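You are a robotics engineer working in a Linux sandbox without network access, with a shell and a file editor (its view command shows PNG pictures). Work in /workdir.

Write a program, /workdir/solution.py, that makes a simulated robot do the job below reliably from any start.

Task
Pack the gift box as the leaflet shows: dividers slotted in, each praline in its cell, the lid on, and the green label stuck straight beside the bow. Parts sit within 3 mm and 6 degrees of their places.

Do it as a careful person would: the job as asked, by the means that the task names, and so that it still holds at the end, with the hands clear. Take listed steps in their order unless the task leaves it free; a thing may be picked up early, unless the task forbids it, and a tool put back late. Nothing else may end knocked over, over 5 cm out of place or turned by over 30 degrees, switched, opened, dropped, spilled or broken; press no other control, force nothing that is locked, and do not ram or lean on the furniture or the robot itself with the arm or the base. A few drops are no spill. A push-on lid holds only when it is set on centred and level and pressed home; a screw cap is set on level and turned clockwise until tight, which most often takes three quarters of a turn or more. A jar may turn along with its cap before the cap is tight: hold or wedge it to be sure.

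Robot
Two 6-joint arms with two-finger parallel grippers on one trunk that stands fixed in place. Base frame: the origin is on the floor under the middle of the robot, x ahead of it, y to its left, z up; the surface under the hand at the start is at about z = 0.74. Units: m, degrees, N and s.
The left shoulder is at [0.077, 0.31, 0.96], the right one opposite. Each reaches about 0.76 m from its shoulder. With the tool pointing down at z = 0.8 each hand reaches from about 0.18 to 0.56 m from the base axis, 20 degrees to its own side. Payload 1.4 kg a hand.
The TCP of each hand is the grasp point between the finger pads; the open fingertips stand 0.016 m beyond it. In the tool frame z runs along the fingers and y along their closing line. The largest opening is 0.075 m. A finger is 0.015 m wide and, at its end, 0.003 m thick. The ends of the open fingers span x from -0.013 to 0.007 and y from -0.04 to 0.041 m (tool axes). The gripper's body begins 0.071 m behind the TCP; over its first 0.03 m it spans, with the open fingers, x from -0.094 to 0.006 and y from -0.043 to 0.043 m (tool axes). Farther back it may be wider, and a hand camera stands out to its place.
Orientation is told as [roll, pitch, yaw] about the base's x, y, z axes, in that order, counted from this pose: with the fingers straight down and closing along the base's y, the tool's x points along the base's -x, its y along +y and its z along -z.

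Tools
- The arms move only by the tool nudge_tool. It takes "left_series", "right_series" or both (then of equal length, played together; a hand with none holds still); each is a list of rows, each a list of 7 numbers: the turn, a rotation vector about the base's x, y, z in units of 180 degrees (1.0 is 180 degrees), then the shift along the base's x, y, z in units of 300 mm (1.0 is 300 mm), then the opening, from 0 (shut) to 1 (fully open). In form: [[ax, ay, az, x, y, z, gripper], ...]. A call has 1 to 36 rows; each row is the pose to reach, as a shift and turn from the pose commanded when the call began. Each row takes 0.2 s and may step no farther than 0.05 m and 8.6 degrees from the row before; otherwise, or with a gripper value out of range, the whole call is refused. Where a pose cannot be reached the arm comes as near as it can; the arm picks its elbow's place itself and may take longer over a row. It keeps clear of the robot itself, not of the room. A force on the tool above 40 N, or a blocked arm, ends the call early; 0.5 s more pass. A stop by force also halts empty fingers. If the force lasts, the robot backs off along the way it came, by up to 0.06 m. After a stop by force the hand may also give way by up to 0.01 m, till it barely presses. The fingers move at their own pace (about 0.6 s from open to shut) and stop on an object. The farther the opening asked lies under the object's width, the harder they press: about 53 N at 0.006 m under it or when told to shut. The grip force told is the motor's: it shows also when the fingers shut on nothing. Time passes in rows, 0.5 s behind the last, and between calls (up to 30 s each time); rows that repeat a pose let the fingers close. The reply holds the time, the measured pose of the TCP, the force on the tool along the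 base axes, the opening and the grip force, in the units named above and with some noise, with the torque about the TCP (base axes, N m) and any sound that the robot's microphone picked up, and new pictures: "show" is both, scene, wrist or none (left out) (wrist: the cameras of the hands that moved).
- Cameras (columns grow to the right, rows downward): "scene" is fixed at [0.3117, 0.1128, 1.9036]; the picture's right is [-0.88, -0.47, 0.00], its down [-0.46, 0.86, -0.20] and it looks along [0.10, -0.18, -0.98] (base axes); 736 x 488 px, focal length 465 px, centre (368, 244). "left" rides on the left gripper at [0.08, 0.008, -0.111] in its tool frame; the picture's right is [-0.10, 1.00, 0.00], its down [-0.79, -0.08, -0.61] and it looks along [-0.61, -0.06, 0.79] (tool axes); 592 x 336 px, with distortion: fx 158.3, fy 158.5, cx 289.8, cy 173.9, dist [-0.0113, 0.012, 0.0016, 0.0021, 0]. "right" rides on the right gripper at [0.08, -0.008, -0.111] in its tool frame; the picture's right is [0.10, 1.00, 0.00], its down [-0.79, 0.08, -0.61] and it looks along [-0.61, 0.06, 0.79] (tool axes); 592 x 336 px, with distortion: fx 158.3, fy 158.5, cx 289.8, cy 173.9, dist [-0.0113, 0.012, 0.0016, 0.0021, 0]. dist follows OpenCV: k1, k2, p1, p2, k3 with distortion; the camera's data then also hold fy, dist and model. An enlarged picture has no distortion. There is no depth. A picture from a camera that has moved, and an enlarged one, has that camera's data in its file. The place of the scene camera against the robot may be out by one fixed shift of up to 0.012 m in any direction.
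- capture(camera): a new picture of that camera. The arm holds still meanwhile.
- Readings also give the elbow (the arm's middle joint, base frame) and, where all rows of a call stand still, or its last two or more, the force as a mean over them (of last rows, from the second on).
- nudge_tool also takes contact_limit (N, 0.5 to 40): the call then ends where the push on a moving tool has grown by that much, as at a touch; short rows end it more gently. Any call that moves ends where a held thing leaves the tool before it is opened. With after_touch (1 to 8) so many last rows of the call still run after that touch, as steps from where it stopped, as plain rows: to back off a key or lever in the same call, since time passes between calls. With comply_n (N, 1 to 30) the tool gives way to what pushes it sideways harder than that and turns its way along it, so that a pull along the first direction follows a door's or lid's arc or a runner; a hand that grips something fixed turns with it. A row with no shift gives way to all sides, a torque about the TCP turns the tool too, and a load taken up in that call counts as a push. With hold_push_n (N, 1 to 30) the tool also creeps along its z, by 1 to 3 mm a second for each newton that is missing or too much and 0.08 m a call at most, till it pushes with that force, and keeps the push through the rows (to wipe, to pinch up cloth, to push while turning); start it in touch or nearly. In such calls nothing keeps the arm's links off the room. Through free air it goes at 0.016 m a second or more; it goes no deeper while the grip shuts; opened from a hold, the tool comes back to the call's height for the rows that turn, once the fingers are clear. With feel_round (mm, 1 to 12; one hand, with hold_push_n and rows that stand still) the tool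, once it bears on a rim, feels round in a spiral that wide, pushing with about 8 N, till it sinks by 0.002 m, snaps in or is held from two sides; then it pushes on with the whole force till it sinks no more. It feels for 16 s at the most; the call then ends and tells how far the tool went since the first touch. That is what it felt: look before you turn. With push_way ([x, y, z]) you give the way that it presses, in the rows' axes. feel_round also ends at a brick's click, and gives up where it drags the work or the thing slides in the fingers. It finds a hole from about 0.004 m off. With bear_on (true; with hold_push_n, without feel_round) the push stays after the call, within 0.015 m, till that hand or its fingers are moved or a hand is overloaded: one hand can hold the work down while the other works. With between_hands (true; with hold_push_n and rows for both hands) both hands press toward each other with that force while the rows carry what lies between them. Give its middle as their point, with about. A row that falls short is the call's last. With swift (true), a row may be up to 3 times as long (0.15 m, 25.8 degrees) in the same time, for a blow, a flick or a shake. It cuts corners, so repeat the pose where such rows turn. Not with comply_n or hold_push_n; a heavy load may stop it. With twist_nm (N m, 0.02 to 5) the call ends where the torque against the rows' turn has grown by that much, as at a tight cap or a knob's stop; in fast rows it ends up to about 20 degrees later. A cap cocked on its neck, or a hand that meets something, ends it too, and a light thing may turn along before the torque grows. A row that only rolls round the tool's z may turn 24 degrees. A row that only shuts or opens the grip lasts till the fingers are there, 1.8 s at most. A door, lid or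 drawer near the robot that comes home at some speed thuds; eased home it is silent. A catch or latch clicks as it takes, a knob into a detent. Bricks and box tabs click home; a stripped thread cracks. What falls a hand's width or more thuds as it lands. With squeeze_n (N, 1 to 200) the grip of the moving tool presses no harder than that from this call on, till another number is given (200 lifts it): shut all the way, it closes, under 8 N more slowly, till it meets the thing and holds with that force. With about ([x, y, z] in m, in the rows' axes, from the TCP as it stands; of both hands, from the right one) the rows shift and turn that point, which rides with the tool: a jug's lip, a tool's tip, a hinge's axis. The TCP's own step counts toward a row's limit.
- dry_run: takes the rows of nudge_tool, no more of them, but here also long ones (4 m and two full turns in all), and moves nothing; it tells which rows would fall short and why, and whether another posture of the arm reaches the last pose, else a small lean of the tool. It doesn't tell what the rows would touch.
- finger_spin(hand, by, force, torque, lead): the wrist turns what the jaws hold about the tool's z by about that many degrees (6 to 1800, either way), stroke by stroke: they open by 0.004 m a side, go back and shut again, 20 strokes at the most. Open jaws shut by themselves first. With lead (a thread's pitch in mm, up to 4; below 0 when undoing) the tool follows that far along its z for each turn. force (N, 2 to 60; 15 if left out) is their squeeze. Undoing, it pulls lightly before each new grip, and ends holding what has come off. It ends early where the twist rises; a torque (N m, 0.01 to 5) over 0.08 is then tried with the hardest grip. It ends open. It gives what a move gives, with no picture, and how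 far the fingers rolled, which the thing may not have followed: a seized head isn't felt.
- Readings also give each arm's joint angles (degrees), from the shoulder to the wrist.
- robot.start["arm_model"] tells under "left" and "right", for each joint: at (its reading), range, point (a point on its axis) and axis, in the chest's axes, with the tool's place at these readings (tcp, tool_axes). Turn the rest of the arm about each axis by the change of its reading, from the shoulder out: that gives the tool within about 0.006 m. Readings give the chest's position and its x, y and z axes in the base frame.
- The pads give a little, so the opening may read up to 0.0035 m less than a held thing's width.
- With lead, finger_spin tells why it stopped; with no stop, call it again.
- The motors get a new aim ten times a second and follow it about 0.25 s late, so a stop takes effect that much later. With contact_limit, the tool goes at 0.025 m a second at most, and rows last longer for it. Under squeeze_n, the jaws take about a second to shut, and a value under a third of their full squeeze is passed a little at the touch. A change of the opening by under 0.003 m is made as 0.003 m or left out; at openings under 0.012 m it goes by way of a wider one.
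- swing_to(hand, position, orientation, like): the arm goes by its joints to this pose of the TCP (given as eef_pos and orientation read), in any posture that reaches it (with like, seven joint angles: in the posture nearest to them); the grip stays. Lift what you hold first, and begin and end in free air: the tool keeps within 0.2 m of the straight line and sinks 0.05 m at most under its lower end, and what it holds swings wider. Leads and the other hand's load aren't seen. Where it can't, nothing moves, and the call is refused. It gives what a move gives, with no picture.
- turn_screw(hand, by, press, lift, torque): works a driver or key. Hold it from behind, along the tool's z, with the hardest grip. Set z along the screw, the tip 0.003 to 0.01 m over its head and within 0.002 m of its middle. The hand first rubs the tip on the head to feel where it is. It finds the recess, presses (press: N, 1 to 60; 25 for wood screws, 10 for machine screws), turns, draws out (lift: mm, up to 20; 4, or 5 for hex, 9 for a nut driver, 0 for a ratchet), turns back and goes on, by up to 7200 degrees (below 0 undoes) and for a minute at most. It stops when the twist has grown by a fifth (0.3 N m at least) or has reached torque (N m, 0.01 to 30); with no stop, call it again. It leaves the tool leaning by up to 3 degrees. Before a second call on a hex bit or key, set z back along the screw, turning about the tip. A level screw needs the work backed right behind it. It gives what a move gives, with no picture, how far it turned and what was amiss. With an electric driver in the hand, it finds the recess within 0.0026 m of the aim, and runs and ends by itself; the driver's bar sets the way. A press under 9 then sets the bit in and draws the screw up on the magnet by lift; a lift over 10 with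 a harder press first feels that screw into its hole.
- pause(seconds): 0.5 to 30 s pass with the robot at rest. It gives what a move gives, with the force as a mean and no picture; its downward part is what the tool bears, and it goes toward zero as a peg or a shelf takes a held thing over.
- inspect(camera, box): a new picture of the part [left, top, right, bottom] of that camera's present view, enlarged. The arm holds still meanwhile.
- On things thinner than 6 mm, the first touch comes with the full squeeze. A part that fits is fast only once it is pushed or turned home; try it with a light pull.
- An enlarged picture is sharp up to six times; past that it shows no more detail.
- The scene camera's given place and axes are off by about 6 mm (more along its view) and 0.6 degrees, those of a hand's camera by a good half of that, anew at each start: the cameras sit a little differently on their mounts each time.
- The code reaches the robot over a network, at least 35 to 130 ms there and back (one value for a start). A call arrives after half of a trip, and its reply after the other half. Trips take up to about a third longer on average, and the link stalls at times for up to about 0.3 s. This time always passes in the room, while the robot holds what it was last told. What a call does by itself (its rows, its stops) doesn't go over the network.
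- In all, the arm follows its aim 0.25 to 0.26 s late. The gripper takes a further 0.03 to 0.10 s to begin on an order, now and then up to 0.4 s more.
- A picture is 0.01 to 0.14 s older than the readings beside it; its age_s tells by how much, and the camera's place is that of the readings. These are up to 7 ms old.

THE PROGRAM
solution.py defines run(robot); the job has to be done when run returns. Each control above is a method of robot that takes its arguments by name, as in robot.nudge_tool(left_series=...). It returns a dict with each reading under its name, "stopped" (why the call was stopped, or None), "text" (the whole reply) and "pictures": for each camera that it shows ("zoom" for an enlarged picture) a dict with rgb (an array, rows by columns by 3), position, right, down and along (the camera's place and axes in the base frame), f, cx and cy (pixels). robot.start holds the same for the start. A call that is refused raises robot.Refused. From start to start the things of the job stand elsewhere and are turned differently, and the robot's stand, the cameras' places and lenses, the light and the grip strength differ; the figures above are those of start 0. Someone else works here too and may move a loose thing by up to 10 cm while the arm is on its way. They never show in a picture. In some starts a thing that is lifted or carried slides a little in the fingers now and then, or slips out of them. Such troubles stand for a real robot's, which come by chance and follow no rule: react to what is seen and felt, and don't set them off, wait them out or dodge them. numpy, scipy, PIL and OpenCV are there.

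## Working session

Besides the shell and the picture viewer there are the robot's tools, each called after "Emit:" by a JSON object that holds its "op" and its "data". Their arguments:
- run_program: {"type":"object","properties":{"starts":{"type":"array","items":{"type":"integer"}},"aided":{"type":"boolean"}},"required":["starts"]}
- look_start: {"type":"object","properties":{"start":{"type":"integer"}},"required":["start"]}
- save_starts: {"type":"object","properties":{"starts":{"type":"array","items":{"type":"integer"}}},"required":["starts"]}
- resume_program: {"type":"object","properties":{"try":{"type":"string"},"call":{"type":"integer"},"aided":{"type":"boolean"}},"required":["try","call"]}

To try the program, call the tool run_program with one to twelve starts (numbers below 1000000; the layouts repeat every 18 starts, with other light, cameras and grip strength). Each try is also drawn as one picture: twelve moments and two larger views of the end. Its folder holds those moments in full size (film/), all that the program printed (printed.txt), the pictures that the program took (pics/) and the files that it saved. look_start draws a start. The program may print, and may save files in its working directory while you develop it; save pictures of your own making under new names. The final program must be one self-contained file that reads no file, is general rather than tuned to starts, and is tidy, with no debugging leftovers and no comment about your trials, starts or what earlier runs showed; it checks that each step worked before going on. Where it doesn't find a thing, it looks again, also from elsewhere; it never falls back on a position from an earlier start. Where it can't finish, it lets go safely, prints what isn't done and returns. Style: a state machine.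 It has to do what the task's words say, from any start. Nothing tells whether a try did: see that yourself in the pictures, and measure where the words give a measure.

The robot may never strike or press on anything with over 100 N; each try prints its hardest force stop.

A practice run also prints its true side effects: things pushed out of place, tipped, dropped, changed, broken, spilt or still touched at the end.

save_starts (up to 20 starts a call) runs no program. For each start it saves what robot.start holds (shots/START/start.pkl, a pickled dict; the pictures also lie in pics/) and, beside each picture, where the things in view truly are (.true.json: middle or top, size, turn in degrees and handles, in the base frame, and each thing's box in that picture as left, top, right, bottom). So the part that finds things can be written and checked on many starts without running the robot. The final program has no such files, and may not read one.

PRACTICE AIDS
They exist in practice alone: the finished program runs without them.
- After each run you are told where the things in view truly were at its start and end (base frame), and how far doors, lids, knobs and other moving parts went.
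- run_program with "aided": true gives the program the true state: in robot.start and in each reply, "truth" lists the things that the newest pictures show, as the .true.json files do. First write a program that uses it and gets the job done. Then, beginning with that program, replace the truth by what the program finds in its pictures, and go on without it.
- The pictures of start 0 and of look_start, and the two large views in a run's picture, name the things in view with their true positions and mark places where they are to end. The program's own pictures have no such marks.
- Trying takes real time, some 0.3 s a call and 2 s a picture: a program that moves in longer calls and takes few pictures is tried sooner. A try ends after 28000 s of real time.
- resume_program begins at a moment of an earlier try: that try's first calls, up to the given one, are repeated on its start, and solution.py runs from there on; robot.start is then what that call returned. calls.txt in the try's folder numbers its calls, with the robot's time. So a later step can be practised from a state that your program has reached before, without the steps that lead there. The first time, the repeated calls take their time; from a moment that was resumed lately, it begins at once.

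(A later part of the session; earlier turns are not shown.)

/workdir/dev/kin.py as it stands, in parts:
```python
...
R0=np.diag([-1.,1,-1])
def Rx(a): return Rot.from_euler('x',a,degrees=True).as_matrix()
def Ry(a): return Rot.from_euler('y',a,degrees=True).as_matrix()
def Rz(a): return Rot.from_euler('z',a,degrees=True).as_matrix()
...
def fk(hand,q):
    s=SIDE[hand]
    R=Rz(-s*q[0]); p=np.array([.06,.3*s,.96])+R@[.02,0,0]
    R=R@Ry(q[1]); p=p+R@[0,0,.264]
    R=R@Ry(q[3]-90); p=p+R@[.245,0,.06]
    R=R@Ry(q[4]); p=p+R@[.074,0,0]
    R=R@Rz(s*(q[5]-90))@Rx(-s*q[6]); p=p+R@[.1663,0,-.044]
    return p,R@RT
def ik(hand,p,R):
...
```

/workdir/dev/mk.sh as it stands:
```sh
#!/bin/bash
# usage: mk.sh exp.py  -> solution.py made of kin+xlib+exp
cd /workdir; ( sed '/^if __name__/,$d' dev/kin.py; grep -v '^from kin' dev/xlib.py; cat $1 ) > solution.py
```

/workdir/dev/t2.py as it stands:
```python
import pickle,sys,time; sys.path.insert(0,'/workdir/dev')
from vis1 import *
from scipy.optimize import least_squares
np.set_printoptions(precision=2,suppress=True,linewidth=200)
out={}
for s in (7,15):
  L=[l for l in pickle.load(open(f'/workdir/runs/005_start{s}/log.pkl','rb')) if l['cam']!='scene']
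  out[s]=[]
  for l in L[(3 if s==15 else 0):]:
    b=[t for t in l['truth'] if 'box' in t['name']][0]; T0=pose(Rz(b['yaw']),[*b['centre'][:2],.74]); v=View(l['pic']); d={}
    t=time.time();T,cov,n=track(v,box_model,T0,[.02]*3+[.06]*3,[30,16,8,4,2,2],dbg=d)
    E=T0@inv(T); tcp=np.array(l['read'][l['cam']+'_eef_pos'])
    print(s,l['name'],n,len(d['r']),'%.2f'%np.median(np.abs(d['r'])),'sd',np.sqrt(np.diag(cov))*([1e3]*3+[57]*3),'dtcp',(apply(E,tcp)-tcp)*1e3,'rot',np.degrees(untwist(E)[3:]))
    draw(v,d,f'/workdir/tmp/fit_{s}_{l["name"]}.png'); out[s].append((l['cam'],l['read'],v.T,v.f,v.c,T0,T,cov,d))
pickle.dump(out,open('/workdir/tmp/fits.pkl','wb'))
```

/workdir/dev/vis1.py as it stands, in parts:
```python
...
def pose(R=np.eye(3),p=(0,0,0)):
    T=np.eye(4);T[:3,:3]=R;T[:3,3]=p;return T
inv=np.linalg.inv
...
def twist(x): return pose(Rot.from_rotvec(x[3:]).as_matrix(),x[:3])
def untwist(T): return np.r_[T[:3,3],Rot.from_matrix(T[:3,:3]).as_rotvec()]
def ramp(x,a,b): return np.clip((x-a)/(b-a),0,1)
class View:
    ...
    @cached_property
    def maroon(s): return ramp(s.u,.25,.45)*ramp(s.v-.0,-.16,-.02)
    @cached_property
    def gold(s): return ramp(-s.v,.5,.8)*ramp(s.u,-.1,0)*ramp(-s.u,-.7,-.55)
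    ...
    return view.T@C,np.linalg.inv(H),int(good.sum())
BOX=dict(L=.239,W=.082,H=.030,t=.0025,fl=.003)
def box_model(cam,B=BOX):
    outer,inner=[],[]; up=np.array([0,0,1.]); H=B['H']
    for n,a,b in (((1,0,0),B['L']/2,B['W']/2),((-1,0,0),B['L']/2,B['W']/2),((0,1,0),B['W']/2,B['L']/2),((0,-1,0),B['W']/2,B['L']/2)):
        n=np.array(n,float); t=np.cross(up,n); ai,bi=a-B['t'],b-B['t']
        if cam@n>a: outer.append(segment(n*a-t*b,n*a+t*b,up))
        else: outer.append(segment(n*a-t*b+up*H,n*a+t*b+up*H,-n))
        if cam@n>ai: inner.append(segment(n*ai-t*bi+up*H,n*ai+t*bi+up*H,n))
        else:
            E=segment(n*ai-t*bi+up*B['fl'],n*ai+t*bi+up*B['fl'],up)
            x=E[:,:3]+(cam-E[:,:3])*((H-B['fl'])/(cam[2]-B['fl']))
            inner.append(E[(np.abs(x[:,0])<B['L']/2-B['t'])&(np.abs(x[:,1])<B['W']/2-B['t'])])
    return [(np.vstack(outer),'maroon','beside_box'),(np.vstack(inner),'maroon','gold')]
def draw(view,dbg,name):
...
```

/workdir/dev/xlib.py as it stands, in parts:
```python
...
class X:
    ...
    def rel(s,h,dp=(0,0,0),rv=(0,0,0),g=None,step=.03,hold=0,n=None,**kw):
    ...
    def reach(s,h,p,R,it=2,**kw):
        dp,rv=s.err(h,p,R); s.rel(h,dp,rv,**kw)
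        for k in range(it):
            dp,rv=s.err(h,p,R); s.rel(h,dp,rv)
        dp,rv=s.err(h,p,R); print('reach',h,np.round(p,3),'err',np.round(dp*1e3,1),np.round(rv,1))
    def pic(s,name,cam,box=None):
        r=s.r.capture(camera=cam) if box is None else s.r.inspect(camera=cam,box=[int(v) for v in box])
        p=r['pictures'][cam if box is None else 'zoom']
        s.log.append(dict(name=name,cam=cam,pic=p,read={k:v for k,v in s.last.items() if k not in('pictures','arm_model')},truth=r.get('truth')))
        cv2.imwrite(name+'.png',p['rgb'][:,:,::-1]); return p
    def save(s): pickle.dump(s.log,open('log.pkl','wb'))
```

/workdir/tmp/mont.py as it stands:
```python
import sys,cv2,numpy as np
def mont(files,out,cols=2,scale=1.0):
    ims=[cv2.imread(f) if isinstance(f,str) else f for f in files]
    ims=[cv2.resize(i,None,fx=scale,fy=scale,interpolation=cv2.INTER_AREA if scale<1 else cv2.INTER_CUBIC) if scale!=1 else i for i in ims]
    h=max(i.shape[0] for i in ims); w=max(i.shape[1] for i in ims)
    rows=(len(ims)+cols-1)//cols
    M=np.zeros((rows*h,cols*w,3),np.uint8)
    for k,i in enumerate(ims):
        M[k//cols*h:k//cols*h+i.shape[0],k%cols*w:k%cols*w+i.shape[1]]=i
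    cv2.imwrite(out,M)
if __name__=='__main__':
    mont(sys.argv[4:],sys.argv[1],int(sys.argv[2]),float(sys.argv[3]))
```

```bash
cd /workdir; python3 - <<'E'
import re
s=open('dev/vis1.py').read()
s=s.replace('''    def maroon(s): return ramp(s.u,.25,.45)*ramp(s.v-.0,-.16,-.02)
''','''    def red(s): return ramp(s.u,.25,.45)*ramp(s.v,-.6,-.4)
    @cached_property
    def mat(s): return s.red*ramp(-s.v,.05,.15)*ramp(s.lum,42,55)
    @cached_property
    def maroon(s): return s.red-s.mat
''')
s=s.replace("t=.0025,fl=.003","t=.0028,fl=.004")
s=s.replace("inner.append(E[(np.abs(x[:,0])<B['L']/2-B['t'])&(np.abs(x[:,1])<B['W']/2-B['t'])])",
"""free=np.abs((E[:,:3]@t+.0195)%.039-.0195)>.008
            inner.append(E[free&(np.abs(x[:,0])<B['L']/2-B['t'])&(np.abs(x[:,1])<B['W']/2-B['t'])])""")
s=s.replace("(np.vstack(inner),'maroon','gold')","(np.vstack(inner),'red','gold')")
open('dev/vis1.py','w').write(s)
E
python3 dev/t2.py | awk '{print $1,$2,$3,$4,$5}' | paste - - - - - ; python3 dev/t3.py
cat > dev/t5.py <<'E'
import pickle,sys; sys.path.insert(0,'/workdir/dev')
from vis1 import *
from scipy.optimize import least_squares
np.set_printoptions(precision=2,suppress=True,linewidth=200)
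F=pickle.load(open('/workdir/tmp/fits.pkl','rb'))
J=[0,1,3,4,5,6]
def lever(h,q):
    # gravity moment proxies per joint
    out=np.zeros(7)
    def U(q):
        p,R=fk(h,q); return (p+R@[-.035,0,-.11])[2]
    for j in J:
        d=np.zeros(7);d[j]=.01;out[j]=-(U(q+d)-U(q-d))/np.radians(.02)
    return out
for s in F:
  for mode in (0,1,2):
    def res(x,show=False):
        out=[];B=twist(np.r_[x[:2],0,x[2:5]]); out.append(x[:5]/[.0004,.0004,.006,.004,.006])
        for a,h in enumerate(('right','left')):
            y=x[5+a*24:29+a*24]; out.append(y/np.r_[[1.5]*6,[.003]*3,[.006]*3,[1e-5 if mode<1 else 8]*6,[1e-5 if mode<2 else .5]*6])
            for cam,rd,Tv,f,cc,T0,T,cov,d in F[s]:
                if cam!=h: continue
                p=np.array(rd[h+'_eef_pos']);R=Rot.from_euler('xyz',rd[h+'_orientation'],degrees=True).as_matrix()@R0
                q=ik(h,p,R); M=inv(pose(R,p))@Tv; lv=lever(h,q)[J]
                q2=q.copy();q2[J]+=y[:6]+y[12:18]*lv+y[18:24]*np.tanh(lv/.005)
                p2,R2=fk(h,q2); Tc=pose(R2,p2)@M@twist(y[6:12])
                e=untwist(inv(inv(Tv)@T)@inv(Tc)@T0@B)
                if show: print('   ',h,e*([1e3]*3+[57.3]*3))
                out.append(np.linalg.solve(np.linalg.cholesky(cov+np.diag([.0005]*3+[.002]*3)**2),e))
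        return np.concatenate(out)
    r=least_squares(res,np.zeros(53),x_scale=np.r_[[.001]*5,([1]*6+[.001]*6+[1]*12)*2],loss='soft_l1',f_scale=2,max_nfev=15)
    print(s,'mode',mode,'rms',np.sqrt(np.mean(r.fun**2)))
    if mode:
      for a in (0,1): y=r.x[5+a*24:29+a*24]; print('  off',y[:6],'mount',y[6:12]*([1e3]*3+[57.3]*3),'flex',y[12:18],'lash',y[18:])
  if s==7: res(r.x,True)
E
time python3 dev/t5.py
```

```text
7 right0 421 432 0.08	7 right1 367 411 0.15	7 right2 294 330 0.12	7 right3 377 408 0.14	7 right4 314 374 0.09
7 right5 343 357 0.12	7 right6 304 369 0.12	7 right7 362 374 0.12	7 right8 307 398 0.09	7 right9 366 441 0.18
7 right10 366 405 0.12	7 right11 419 480 0.11	7 right12 290 343 0.09	7 right13 442 488 0.12	7 left0 312 329 0.12
7 left1 210 219 0.11	7 left2 191 206 0.09	7 left3 210 231 0.14	7 left4 172 180 0.08	7 left5 280 305 0.19
7 left6 273 322 0.11	7 left7 269 294 0.10	7 left8 241 244 0.12	7 left9 167 183 0.11	7 left10 223 257 0.11
7 left11 382 417 0.15	7 left12 318 365 0.14	7 left13 274 301 0.17	15 right3 296 306 0.11	15 right4 242 258 0.14
15 right5 267 308 0.12	15 right6 362 376 0.09	15 right7 255 257 0.10	15 right8 241 249 0.09	15 right9 312 350 0.10
15 right10 206 219 0.10	15 right11 302 333 0.12	15 right12 426 453 0.11	15 right13 362 422 0.12	15 left0 227 247 0.17
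15 left1 319 380 0.21	15 left2 248 251 0.14	15 left3 312 320 0.13	15 left4 235 307 0.27	15 left5 201 210 0.12
15 left6 370 420 0.14	15 left7 202 233 0.18	15 left8 318 359 0.13	15 left9 312 349 0.16	15 left10 307 337 0.14
15 left11 319 357 0.12	15 left12 124 131 0.09	15 left13 326 375 0.28		
7 right dW dH dt dfl bias [ 0.16 -0.08  0.17  0.13 -0.2 ] [0.22 0.2  0.18 0.12 0.15]
7 left dW dH dt dfl bias [ 0.33  0.16  0.35  0.32 -0.27] [0.32 0.58 0.22 0.44 0.2 ]
15 right dW dH dt dfl bias [ 0.23 -0.47  0.31 -0.16 -0.18] [0.31 0.36 0.19 0.26 0.15]
15 left dW dH dt dfl bias [ 0.16 -0.59  0.42 -0.33 -0.26] [0.27 0.32 0.26 0.29 0.16]
7 mode 0 rms 1.959370774062295
7 mode 1 rms 1.679209236396672
  off [ 0.98 -1.5   3.28 -1.96  1.97  2.4 ] mount [ 0.56 -0.25 -0.92 -0.3  -0.03  0.1 ] flex [ 0.    3.04 -8.67  3.38 10.14  4.58] lash [-0. -0.  0.  0.  0.  0.]
  off [-0.76  3.03  1.16  2.17 -0.02 -2.49] mount [ 0.92  5.97  3.76  0.11 -0.15 -0.04] flex [ -0.    -2.98 -10.11  11.73  -7.12   1.25] lash [-0.  0.  0.  0. -0.  0.]
7 mode 2 rms 1.6622453894323652
  off [ 0.96 -1.37  3.03 -1.97  1.95  2.4 ] mount [ 0.62 -0.22 -0.89 -0.29 -0.04  0.1 ] flex [-0.    3.04 -8.62  3.45  8.63  0.43] lash [ 0.   -0.14  0.24  0.01  0.02  0.18]
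  off [-0.77  2.93  1.25  2.08 -0.05 -2.58] mount [ 0.94  6.37  3.34  0.14 -0.16 -0.05] flex [ -0.    -3.07 -11.18   9.53  -3.83   0.02] lash [-0.    0.24  0.13  0.16 -0.07  0.18]
    right [-2.08  0.04  0.02 -0.21  0.25  0.08]
    right [0.25 0.04 0.42 0.02 0.35 0.46]
    right [ 0.08 -0.17 -0.36  0.41 -0.1  -0.24]
    right [-0.24 -0.06  0.45 -0.    0.03 -0.12]
    right [ 3.06 -1.08  1.14 -0.1  -0.21  0.26]
    right [-0.73 -0.42  1.04  0.16 -0.06  0.03]
    right [ 1.51 -0.3  -0.74  0.01 -0.42 -0.21]
    right [-0.35 -0.24 -0.35 -0.13  0.04  0.02]
    right [ 0.34 -0.73 -0.17 -0.22 -0.3   0.35]
    right [-0.5   1.36 -0.46 -0.26  0.1   0.12]
    right [-1.03  0.23  0.8  -0.08 -0.4  -0.59]
    right [ 0.09 -0.33  0.98 -0.18  0.18  0.23]
    right [ 0.23 -2.09  0.78 -0.24  0.45  0.09]
    right [ 0.18 -1.4   0.47 -0.09 -0.08 -0.01]
    left [0.77 0.31 0.46 0.09 0.45 0.07]
    left [-4.26  4.55  3.38  0.73  0.36 -0.87]
    left [ 1.65  1.97  2.84  0.85 -0.45  0.1 ]
    left [-5.22  3.46  2.49  0.54 -0.56  0.88]
    left [10.76  2.22  2.57  0.51 -0.26  0.5 ]
    left [ 0.76 -0.27  0.09 -0.03  0.13 -0.12]
    left [-2.61  2.94  0.73  0.79  0.16 -0.07]
    left [ 0.56  1.14 -0.99 -0.16  0.22  0.28]
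    left [-5.04  2.75  2.97  0.62 -0.21  0.16]
    left [ 2.01 -2.35 -0.78  0.63  0.34 -0.33]
    left [ 0.87  3.62  4.16  1.32 -0.69  0.65]
    left [-1.   -0.18  0.3  -0.19 -0.32 -0.41]
    left [ 0.11 -1.39 -0.33  0.8   0.04  0.16]
    left [ 0.04  0.7   0.74  0.19  0.88 -1.75]
15 mode 0 rms 1.7369000120980411
15 mode 1 rms 1.5859938353495233
  off [-0.54  1.04 -2.02  2.92  0.06 -0.71] mount [ 0.63 -1.2   1.69  0.62 -0.13 -0.19] flex [ 0.   -0.27 -0.89 15.06  9.22  2.84] lash [ 0.  0. -0.  0.  0.  0.]
  off [ 0.7  -1.1   3.21 -1.32  2.41  2.12] mount [ 0.57  1.8  -4.59  0.23 -0.07 -0.2 ] flex [ 0.    1.81 -8.96  9.51  2.46  7.34] lash [-0. -0.  0.  0. -0.  0.]
15 mode 2 rms 1.5139719077229736
  off [-0.51  1.01 -2.53  3.18  0.02 -0.94] mount [ 0.07 -1.35  1.58  0.6  -0.17 -0.21] flex [ 0.   -0.03  1.39  8.84  4.69  0.31] lash [ 0.    0.11 -0.22  0.21  0.08  0.46]
  off [ 0.64 -0.73  2.58 -1.16  2.28  2.11] mount [ 0.52  2.13 -5.05  0.18 -0.05 -0.18] flex [ 0.    1.67 -8.4   7.86  1.12  0.61] lash [-0.   -0.08  0.22  0.09  0.05  0.75]
real	6m2.583s
user	6m8.973s
sys	0m0.181s
```

```bash
cd /workdir
sed -i 's/t=.0028,fl=.004/t=.003,fl=.004/' dev/vis1.py
cat > dev/e3.py <<'E'
def run(robot):
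    x=X(robot); v=robot.start['pictures']['scene']
    def sz(name,P,w=61):
        c=np.array([v['right'],v['down'],v['along']])@(np.array(P)-v['position']); u=c[:2]/c[2]*v['f']+[v['cx'],v['cy']]
        x.pic(name,'scene',[u[0]-w,u[1]-w*.663,u[0]+w,u[1]+w*.663])
    for name,u in dict(lid=(395,272),disp=(200,190),pr1=(225,232),pr2=(290,228),rack1=(440,360),rack2=(570,375)).items():
        w=90 if name=='lid' else 61
        x.pic(name,'scene',[u[0]-w,u[1]-w*.663,u[0]+w,u[1]+w*.663])
    P=np.array([.25,-.45,.93]); az=np.degrees(np.arctan2(P[1]-v['position'][1],P[0]-v['position'][0]))
    x.reach('right',P,Rz(az-90)@Rx(0)@R0,g=0); sz('fa',P+[0,0,.02],100)
    x.reach('right',P,Rz(az)@R0,g=.36); sz('fb',P+[0,0,.02],100)
    x.pic('own1','right',[240,130,340,187])
    x.rel('right',g=1,hold=4); x.pic('own2','right',[220,120,360,200])
    # dispenser close-ups by left
    x.reach('left',[.42,.42,.90],Ry(-25)@R0); x.pic('d0','left',[142,90,438,258])
    x.reach('left',[.42,.42,.86],Ry(-60)@R0); x.pic('d1','left',[142,90,438,258])
    x.reach('left',[.48,.2,.83],Ry(-15)@R0); x.pic('p0','left',[191,118,389,230])
    x.reach('right',[.45,-.3,.90],Ry(-20)@R0);x.reach('right',[.55,-.42,.81],Ry(-20)@R0); x.pic('r0','right',[142,90,438,258])
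    x.reach('right',[.55,-.25,.85],Ry(-20)@R0);x.reach('right',[.58,-.12,.82],Ry(-25)@R0); x.pic('l0','right',[142,90,438,258])
    x.save()
E
dev/mk.sh dev/e3.py
```

```text
(no output)
```

Emit:
{"op": "run_program", "data": {"starts": [8], "aided": true}}

```text
start 8: the program ran to its end; ended at 36 s after 43 calls; force stops 0; side effects: none; picture: runs/006_start8/film.png
truly, at the start (base frame, m): praline box middle [0.39, -0.141, 0.756], turned 58.0 degrees; long divider middle [0.587, -0.408, 0.752], turned -60.0 degrees; short divider middle [0.464, -0.364, 0.752], turned 30.0 degrees; short divider middle [0.49, -0.407, 0.752], turned 30.0 degrees; short divider middle [0.515, -0.45, 0.752], turned 30.0 degrees; short divider middle [0.54, -0.493, 0.752], turned 30.0 degrees; short divider middle [0.566, -0.536, 0.752], turned 30.0 degrees; dark dome praline middle [0.488, 0.151, 0.756], turned -90.0 degrees; dark dome praline middle [0.478, 0.096, 0.756], turned -87.0 degrees; white nut praline middle [0.666, 0.287, 0.749], turned 34.0 degrees; white nut praline middle [0.72, 0.213, 0.749], turned 92.0 degrees; square milk praline middle [0.466, 0.283, 0.755], turned -40.0 degrees; square milk praline middle [0.41, 0.111, 0.75], turned -170.0 degrees; pink fluted praline middle [0.577, 0.156, 0.756], turned 22.0 degrees; pink fluted praline middle [0.545, 0.094, 0.756], turned -90.0 degrees; green pistachio praline middle [0.692, 0.114, 0.75], turned 154.0 degrees
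truly, at the end (base frame, m): praline box middle [0.39, -0.141, 0.756], turned 58.0 degrees; long divider middle [0.587, -0.408, 0.752], turned -60.0 degrees; short divider middle [0.464, -0.364, 0.752], turned 30.0 degrees; short divider middle [0.49, -0.407, 0.752], turned 30.0 degrees; short divider middle [0.515, -0.45, 0.752], turned 30.0 degrees; short divider middle [0.54, -0.493, 0.752], turned 30.0 degrees; short divider middle [0.566, -0.536, 0.752], turned 30.0 degrees; dark dome praline middle [0.488, 0.151, 0.756], turned -90.0 degrees; dark dome praline middle [0.478, 0.096, 0.756], turned -87.0 degrees; white nut praline middle [0.666, 0.287, 0.749], turned 34.0 degrees; white nut praline middle [0.72, 0.213, 0.749], turned 92.0 degrees; square milk praline middle [0.466, 0.283, 0.755], turned -40.0 degrees; square milk praline middle [0.41, 0.111, 0.75], turned -170.0 degrees; pink fluted praline middle [0.577, 0.156, 0.756], turned 22.0 degrees; pink fluted praline middle [0.545, 0.094, 0.756], turned -90.0 degrees; green pistachio praline middle [0.692, 0.114, 0.75], turned 154.0 degrees
reach right [ 0.25 -0.45  0.93] err [-0.7  0.9  0.3] [ 0.1  0.1 -0.3]
reach right [ 0.25 -0.45  0.93] err [-0.6 -1.2 -0.1] [-0.1  0.1 -1.4]
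reach left [0.42 0.42 0.9 ] err [-5.3 -0.7 -1.6] [-0.2  1.2 -0.4]
reach left [0.42 0.42 0.86] err [-4.8 -0.3 -5.5] [-0.3  2.1  0.6]
reach left [0.48 0.2  0.83] err [ 4.2 -0.1  0.1] [-0.3 -1.4 -0.7]
reach right [ 0.45 -0.3   0.9 ] err [-3.6 -0.3 -0.8] [-0.1  0.5  1.3]
reach right [ 0.55 -0.42  0.81] err [ 0.5 -0.3 -1.9] [-0.2 -0.3 -0.7]
reach right [ 0.55 -0.25  0.85] err [-0.3  0.9 -3.6] [0.3 0.1 0.8]
reach right [ 0.58 -0.12  0.82] err [0.3 0.7 1. ] [ 0.4 -0.1  0.6]
```

```bash
cd /workdir/runs/006_start8; python3 ../../tmp/mont.py ../../tmp/a.png 2 1 lid.png disp.png pr1.png pr2.png fa.png fb.png;  python3 ../../tmp/mont.py ../../tmp/b.png 2 1.1 rack1.png own1.png d0.png d1.png p0.png r0.png l0.png own2.png
```

```text
(no output)
```

View /workdir/tmp/a.png

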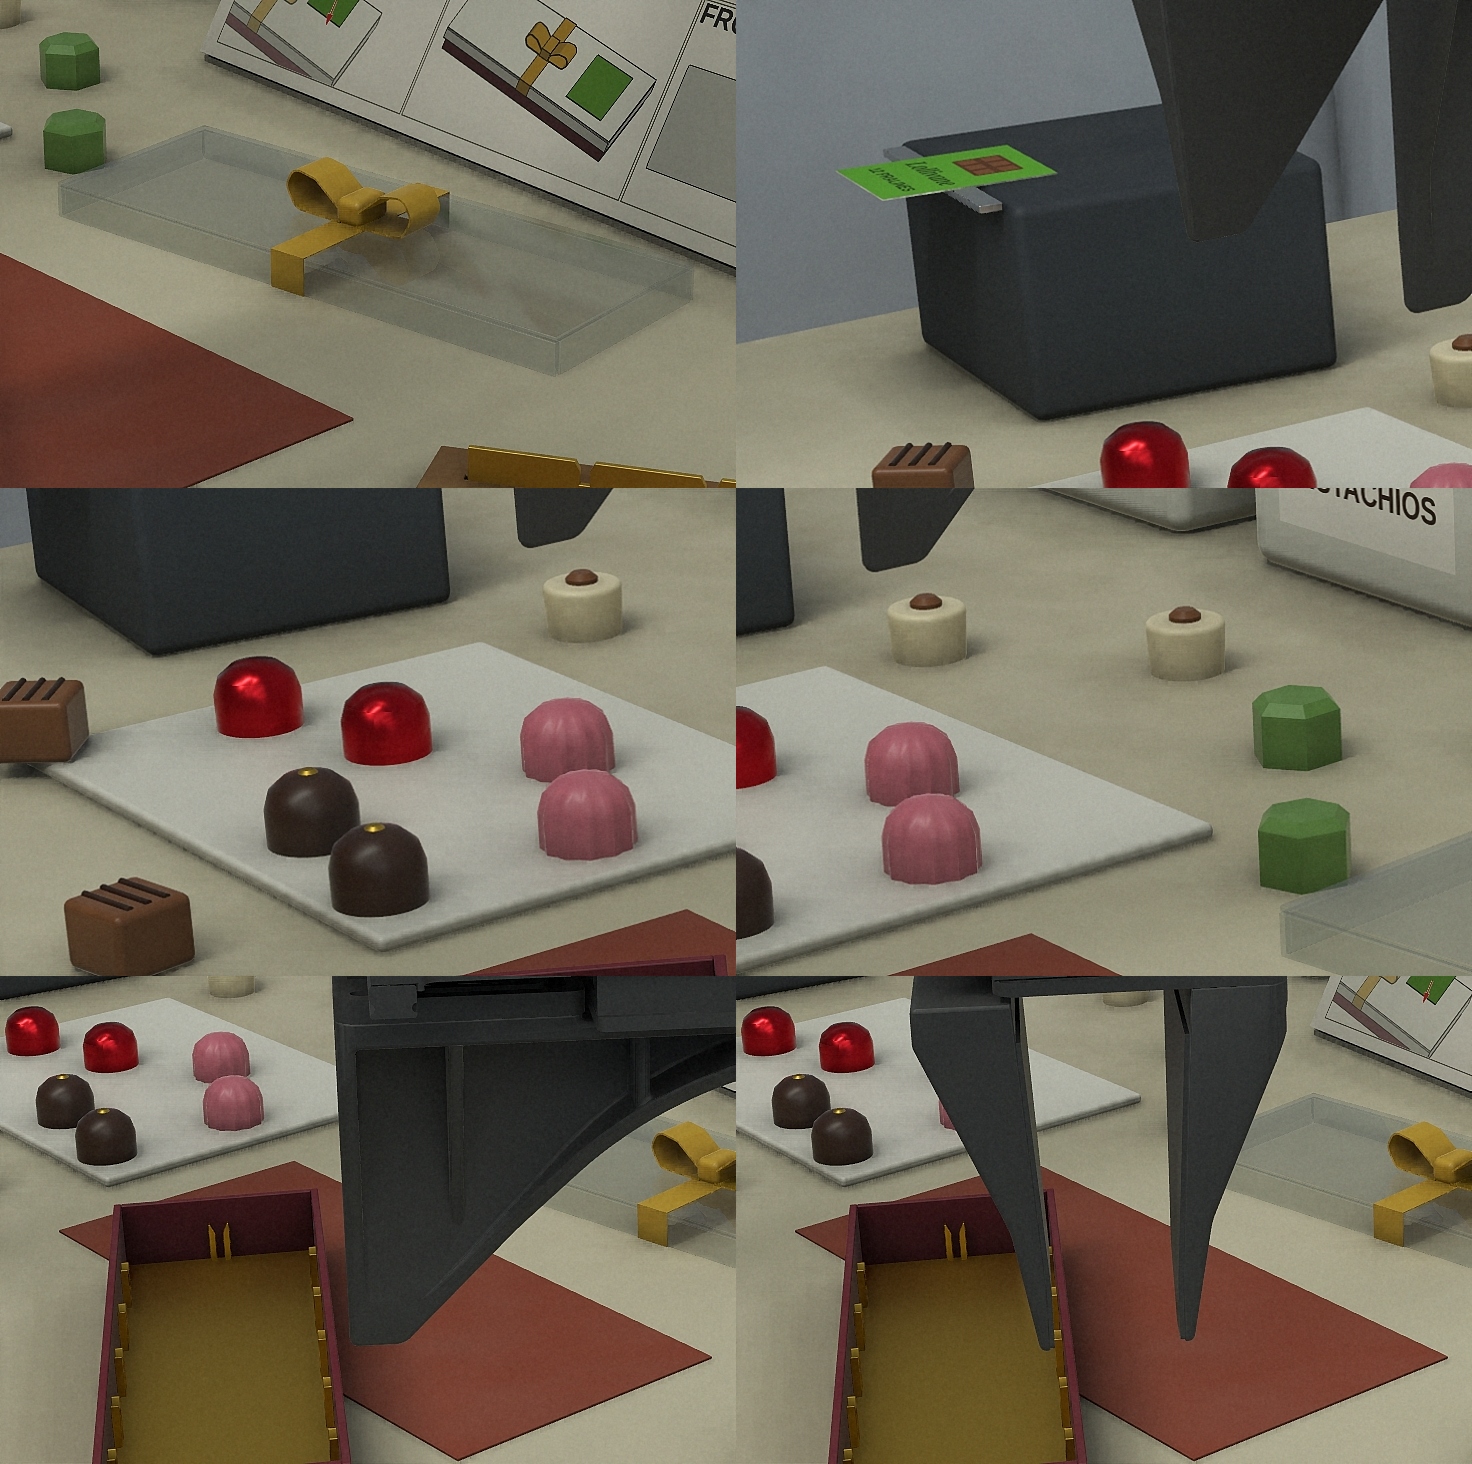

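View /workdir/tmp/b.png

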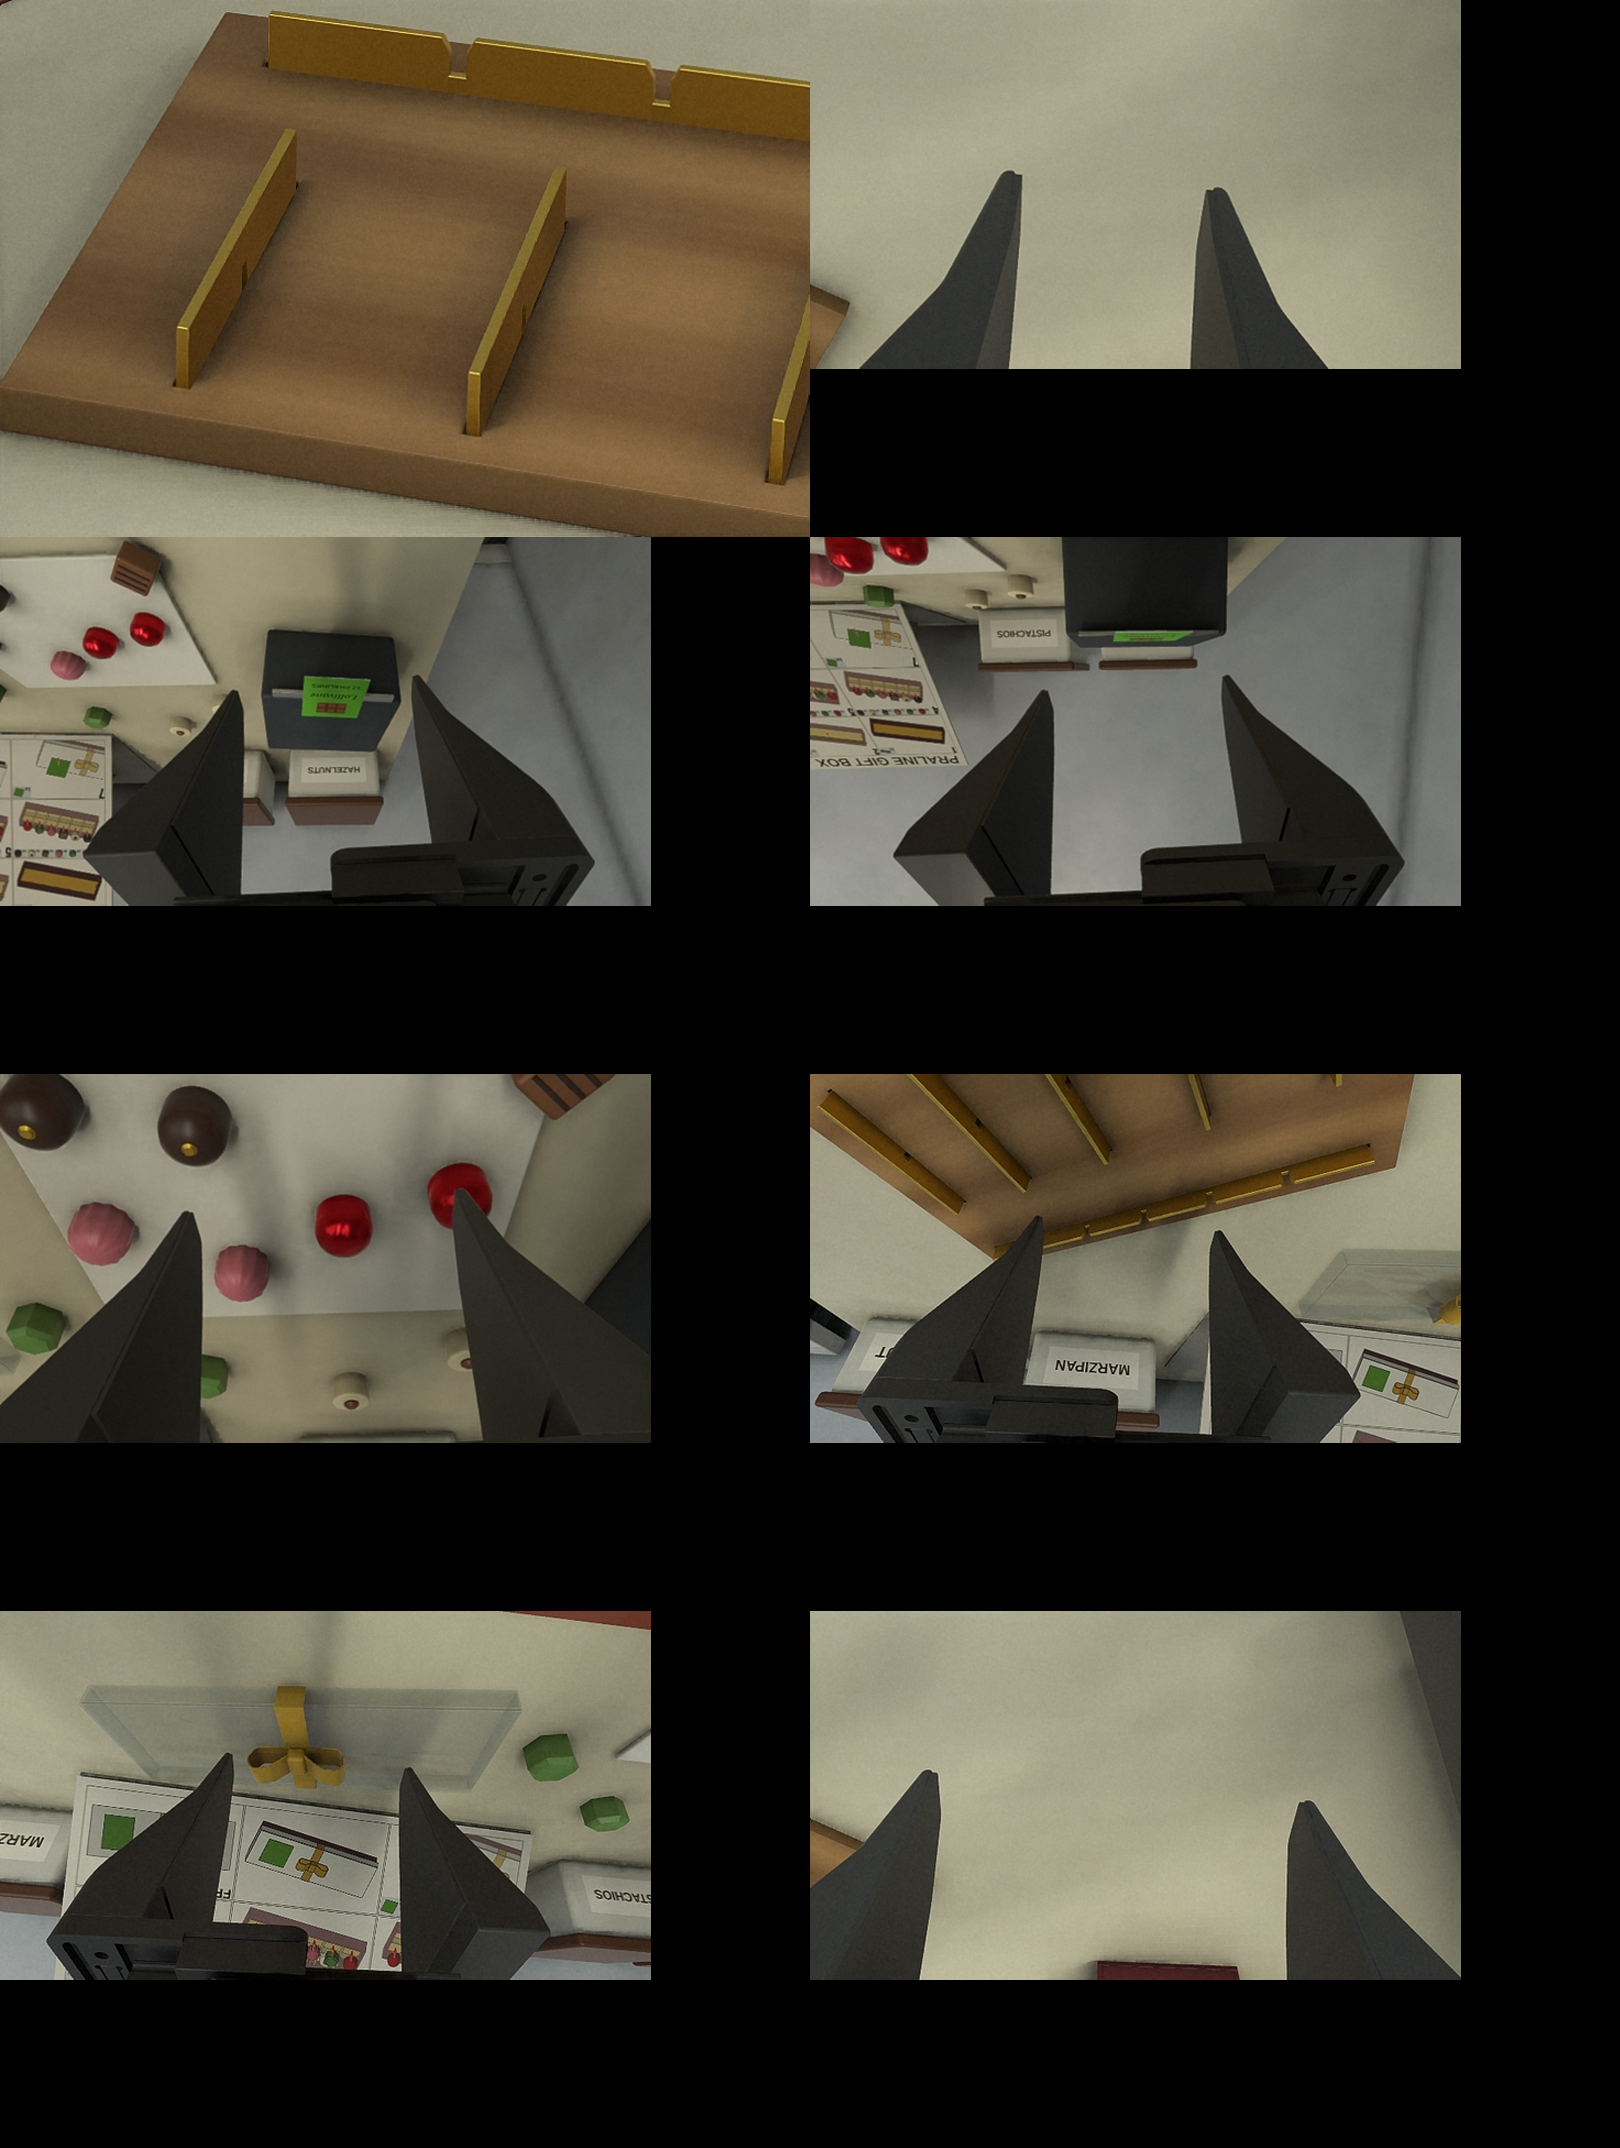

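```bash
cd /workdir
mkdir -p src; cat > src/a_geom.py <<'E'
"""Packs the praline gift box: dividers, pralines, lid and label, in the leaflet's order.

The scene camera says roughly where things are. Every grasp and every placement is then
steered by a hand camera, which fits edge models of the parts to enlarged pictures.
Poses are 4x4 matrices in the base frame; lengths are in metres, angles in degrees.
"""
from functools import cached_property

import cv2
import numpy as np
from numpy.linalg import inv, norm

# ---------------------------------------------------------------------------- geometry

UP = np.array([0.0, 0.0, 1.0])


def rotation(vector):
    return cv2.Rodrigues(np.radians(np.asarray(vector, float)))[0]


def rotation_vector(matrix):
    return np.degrees(cv2.Rodrigues(np.ascontiguousarray(matrix[:3, :3]))[0].ravel())


def pose(position=(0, 0, 0), turn=(0, 0, 0)):
    matrix = np.eye(4)
    matrix[:3, :3] = rotation(turn)
    matrix[:3, 3] = position
    return matrix


def shift(x=0.0, y=0.0, z=0.0):
    return pose((x, y, z))


def rot_x(angle):
    return pose(turn=(angle, 0, 0))


def rot_y(angle):
    return pose(turn=(0, angle, 0))


def rot_z(angle):
    return pose(turn=(0, 0, angle))


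def at(position, frame):
    """The frame's orientation at another position."""
    moved = frame.copy()
    moved[:3, 3] = position
    return moved


def apply(frame, points):
    return np.asarray(points, float) @ frame[:3, :3].T + frame[:3, 3]


def heading(vector):
    return float(np.degrees(np.arctan2(vector[1], vector[0])))


def yaw_of(frame):
    return heading(frame[:3, 0])


def wrap(angle, period=360.0):
    return (angle + period / 2) % period - period / 2


def unit(vector):
    return vector / (norm(vector, axis=-1, keepdims=True) + 1e-12)


def gap(a, b):
    """Distance and angle between two poses."""
    return norm(a[:3, 3] - b[:3, 3]), norm(rotation_vector(b @ inv(a)))


def blend(a, b, share):
    turned = pose(turn=share * rotation_vector(b @ inv(a))) @ a
    return at(a[:3, 3] + share * (b[:3, 3] - a[:3, 3]), turned)


def ramp(value, low, high):
    return np.clip((value - low) / (high - low), 0, 1)


class Setback(Exception):
    """A step did not work out; the state machine looks again and retries it."""

E
cat > src/b_arm.py <<'E'

# ---------------------------------------------------------------------------- the arms

FINGERS_DOWN = rot_y(180)
FULL_OPENING = 0.075
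UPPER_ARM, FOREARM, WRIST = 0.264, (0.245, 0.06), 0.074
WRIST_TO_TCP = shift(0.1663, 0, -0.044) @ rot_y(90)
JOINT_LOW = np.array([-148, -88, 22, -88, 2, -118.0])
JOINT_HIGH = np.array([173, 118, 175, 88, 178, 118.0])
FRICTION_BAND = np.array([0.28, 1.25, 0.72, 0.65, 0.8, 0.8])


class Kinematics:
    """Closed-form model of one arm; side is 1 for the left and -1 for the right one."""

    def __init__(self, side):
        self.side = side
        self.shoulder = np.array([0.06, 0.3 * side, 0.96])

    def forward(self, q):
        s = self.side
        return (pose(self.shoulder, (0, 0, -s * q[0])) @ pose((0.02, 0, 0), (0, q[1], 0))
                @ pose((0, 0, UPPER_ARM), (0, q[2] - 90, 0))
                @ pose((FOREARM[0], 0, FOREARM[1]), (0, q[3], 0))
                @ pose((WRIST, 0, 0), (0, 0, s * (q[4] - 90))) @ rot_x(-s * q[5]) @ WRIST_TO_TCP)

    def inverse(self, tool):
        wrist = tool @ inv(WRIST_TO_TCP)
        w = wrist[:3, 3] - self.shoulder
        azimuth = heading(w)
        m = rot_z(-azimuth) @ wrist
        pitch = np.arctan2(-m[2, 0], m[0, 0])
        swing = np.degrees(np.arcsin(np.clip(m[1, 0], -1, 1)))
        roll = np.degrees(np.arctan2(-m[1, 2], m[1, 1]))
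        out = np.hypot(w[0], w[1]) - 0.02 - WRIST * np.cos(pitch)
        rise = w[2] + WRIST * np.sin(pitch)
        a, b, d = UPPER_ARM, np.hypot(*FOREARM), np.hypot(out, rise)
        bend, lift = np.degrees(np.arccos(np.clip(
            [(d * d - a * a - b * b) / (2 * a * b), (a * a + d * d - b * b) / (2 * a * d)], -1, 1)))
        upper = 90 - heading((out, rise)) - lift
        elbow = bend + heading(FOREARM)
        return np.array([-self.side * azimuth, upper, elbow, np.degrees(pitch) - upper - elbow + 90,
                         90 + self.side * swing, -self.side * roll])

    def margin(self, tool):
        """Degrees left to the nearest joint limit; negative when out of reach."""
        q = self.inverse(tool)
        return min((q - JOINT_LOW).min(), (JOINT_HIGH - q).min())

    def azimuth(self, point):
        return heading(np.asarray(point)[:2] - self.shoulder[:2])


class Arm:
    """Moves one arm. Each joint is led by its friction band, so that it stops where it should."""

    def __init__(self, robot, readings, name):
        self.robot, self.readings, self.name = robot, readings, name
        self.model = Kinematics(1 if name == "left" else -1)
        self.command = self.pose
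        self.grip = 1.0
        self.lead = {1: FRICTION_BAND.copy(), -1: -FRICTION_BAND}

    @property
    def pose(self):
        roll, pitch, yaw = self.readings[self.name + "_orientation"]
        return at(self.readings[self.name + "_eef_pos"],
                  rot_z(yaw) @ rot_y(pitch) @ rot_x(roll) @ FINGERS_DOWN)

    @property
    def joints(self):
        return self.model.inverse(self.pose)

    @property
    def opening(self):
        return self.readings[self.name + "_opening"]

    @property
    def slack(self):
        """The command's offset at which no joint is pushed either way."""
        return (self.lead[1] + self.lead[-1]) / 2

    def send(self, commands, **options):
        """Plays commanded poses, split up to fit the row limits. Returns why it stopped, if so."""
        poses, last = [], self.command
        for target in commands:
            distance, angle = gap(last, target)
            count = int(max(distance / 0.048, angle / 8.3)) + 1
            poses += [blend(last, target, (k + 1) / count) for k in range(count)]
            last = target
        for first in range(0, len(poses), 36):
            part = poses[first:first + 36]
            rows = [[*rotation_vector(p @ inv(self.command)) / 180,
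                     *(p[:3, 3] - self.command[:3, 3]) / 0.3, self.grip] for p in part]
            reply = self.robot.nudge_tool(**{self.name + "_series": np.array(rows).tolist()}, **options)
            self.readings.update(reply)
            self.command = part[-1]
            if reply["stopped"]:
                self.command = self.pose
                self.lead = {1: FRICTION_BAND.copy(), -1: -FRICTION_BAND}
                return reply["stopped"]
        return None

    def follow(self, path, deadband=0.06, **options):
        """Follows a path of joint angles, then eases off and learns from where it came to rest."""
        start = self.joints
        last, way, leads, commands = start, np.zeros(6), self.slack, []
        for q in path:
            moving = np.abs(q - last) > deadband
            way = np.where(moving, np.sign(q - last), way)
            last = np.where(moving, q, last)
            leads = np.where(way > 0, self.lead[1], np.where(way < 0, self.lead[-1], self.slack))
            commands.append(self.model.forward(last + leads))
        commands += [commands[-1]] * 2 + [self.model.forward(last + self.slack)]
        stopped = self.send(commands, **options)
        if not stopped:
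            short = last - self.joints
            for sign in (1, -1):
                step = np.where(way == sign, np.clip(0.7 * short, -1.5, 1.5), 0)
                self.lead[sign] = self.lead[sign] + step
                width = self.lead[1] - self.lead[-1]
                excess = width - np.clip(width, 1.3 * FRICTION_BAND, 2.8 * FRICTION_BAND)
                self.lead[-sign] = self.lead[-sign] + sign * excess
        return stopped

    def line(self, *targets, step=0.03, **options):
        """Moves the TCP along straight lines, at most step metres per row."""
        path, last = [], self.pose
        for target in targets:
            distance, angle = gap(last, target)
            count = int(max(distance / step, angle / 6)) + 1
            path += [self.model.inverse(blend(last, target, (k + 1) / count)) for k in range(count)]
            last = target
        return self.follow(path, **options)

    def settle(self, target, distance=0.0006, angle=0.5, tries=6):
        """Repeats small corrections until the readings agree with the target."""
        for _ in range(tries):
            off, turned = gap(self.pose, target)
            if off < distance and turned < angle:
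                break
            self.line(target, step=0.01)
E
cat > build.sh <<'E'
#!/bin/bash
cd /workdir; cat src/*.py $@ > solution.py; python3 -m py_compile solution.py && rm -rf __pycache__
E
chmod +x build.sh; cat > dev/e4.py <<'E'
import pickle
def run(robot):
    rd=dict(robot.start); a=Arm(robot,rd,'right'); rng=np.random.default_rng(1); log=[]
    for c,tilt,yaw in (([.33,-.12,.83],15,0),([.33,-.12,.83],0,-75),([.58,-.42,.82],25,0)):
        T0=at(c,rot_z(0)@rot_y(-tilt)@rot_z(yaw)@FINGERS_DOWN)
        for k in range(12):
            sc=[.03,.004,.0015][k%3]
            if k%3==0: T=pose(rng.normal(size=3)*[sc,sc,sc/3])@T0
            else: T=pose(rng.normal(size=3)*sc)@T@pose(turn=rng.normal(size=3)*.5)
            out=[]
            for it in range(5):
                q0=a.joints; l={s:v.copy() for s,v in a.lead.items()}
                a.line(T,step=.02); g=gap(a.pose,T); out.append('%.1f/%.1f'%(g[0]*1e3,g[1])); log.append((q0,a.model.inverse(T),a.joints,l))
            print(k%3,*out)
        print(np.round(a.lead[1],2),np.round(a.lead[-1],2))
    pickle.dump(log,open('log.pkl','wb'))
E
./build.sh dev/e4.py
```

```text
(no output)
```

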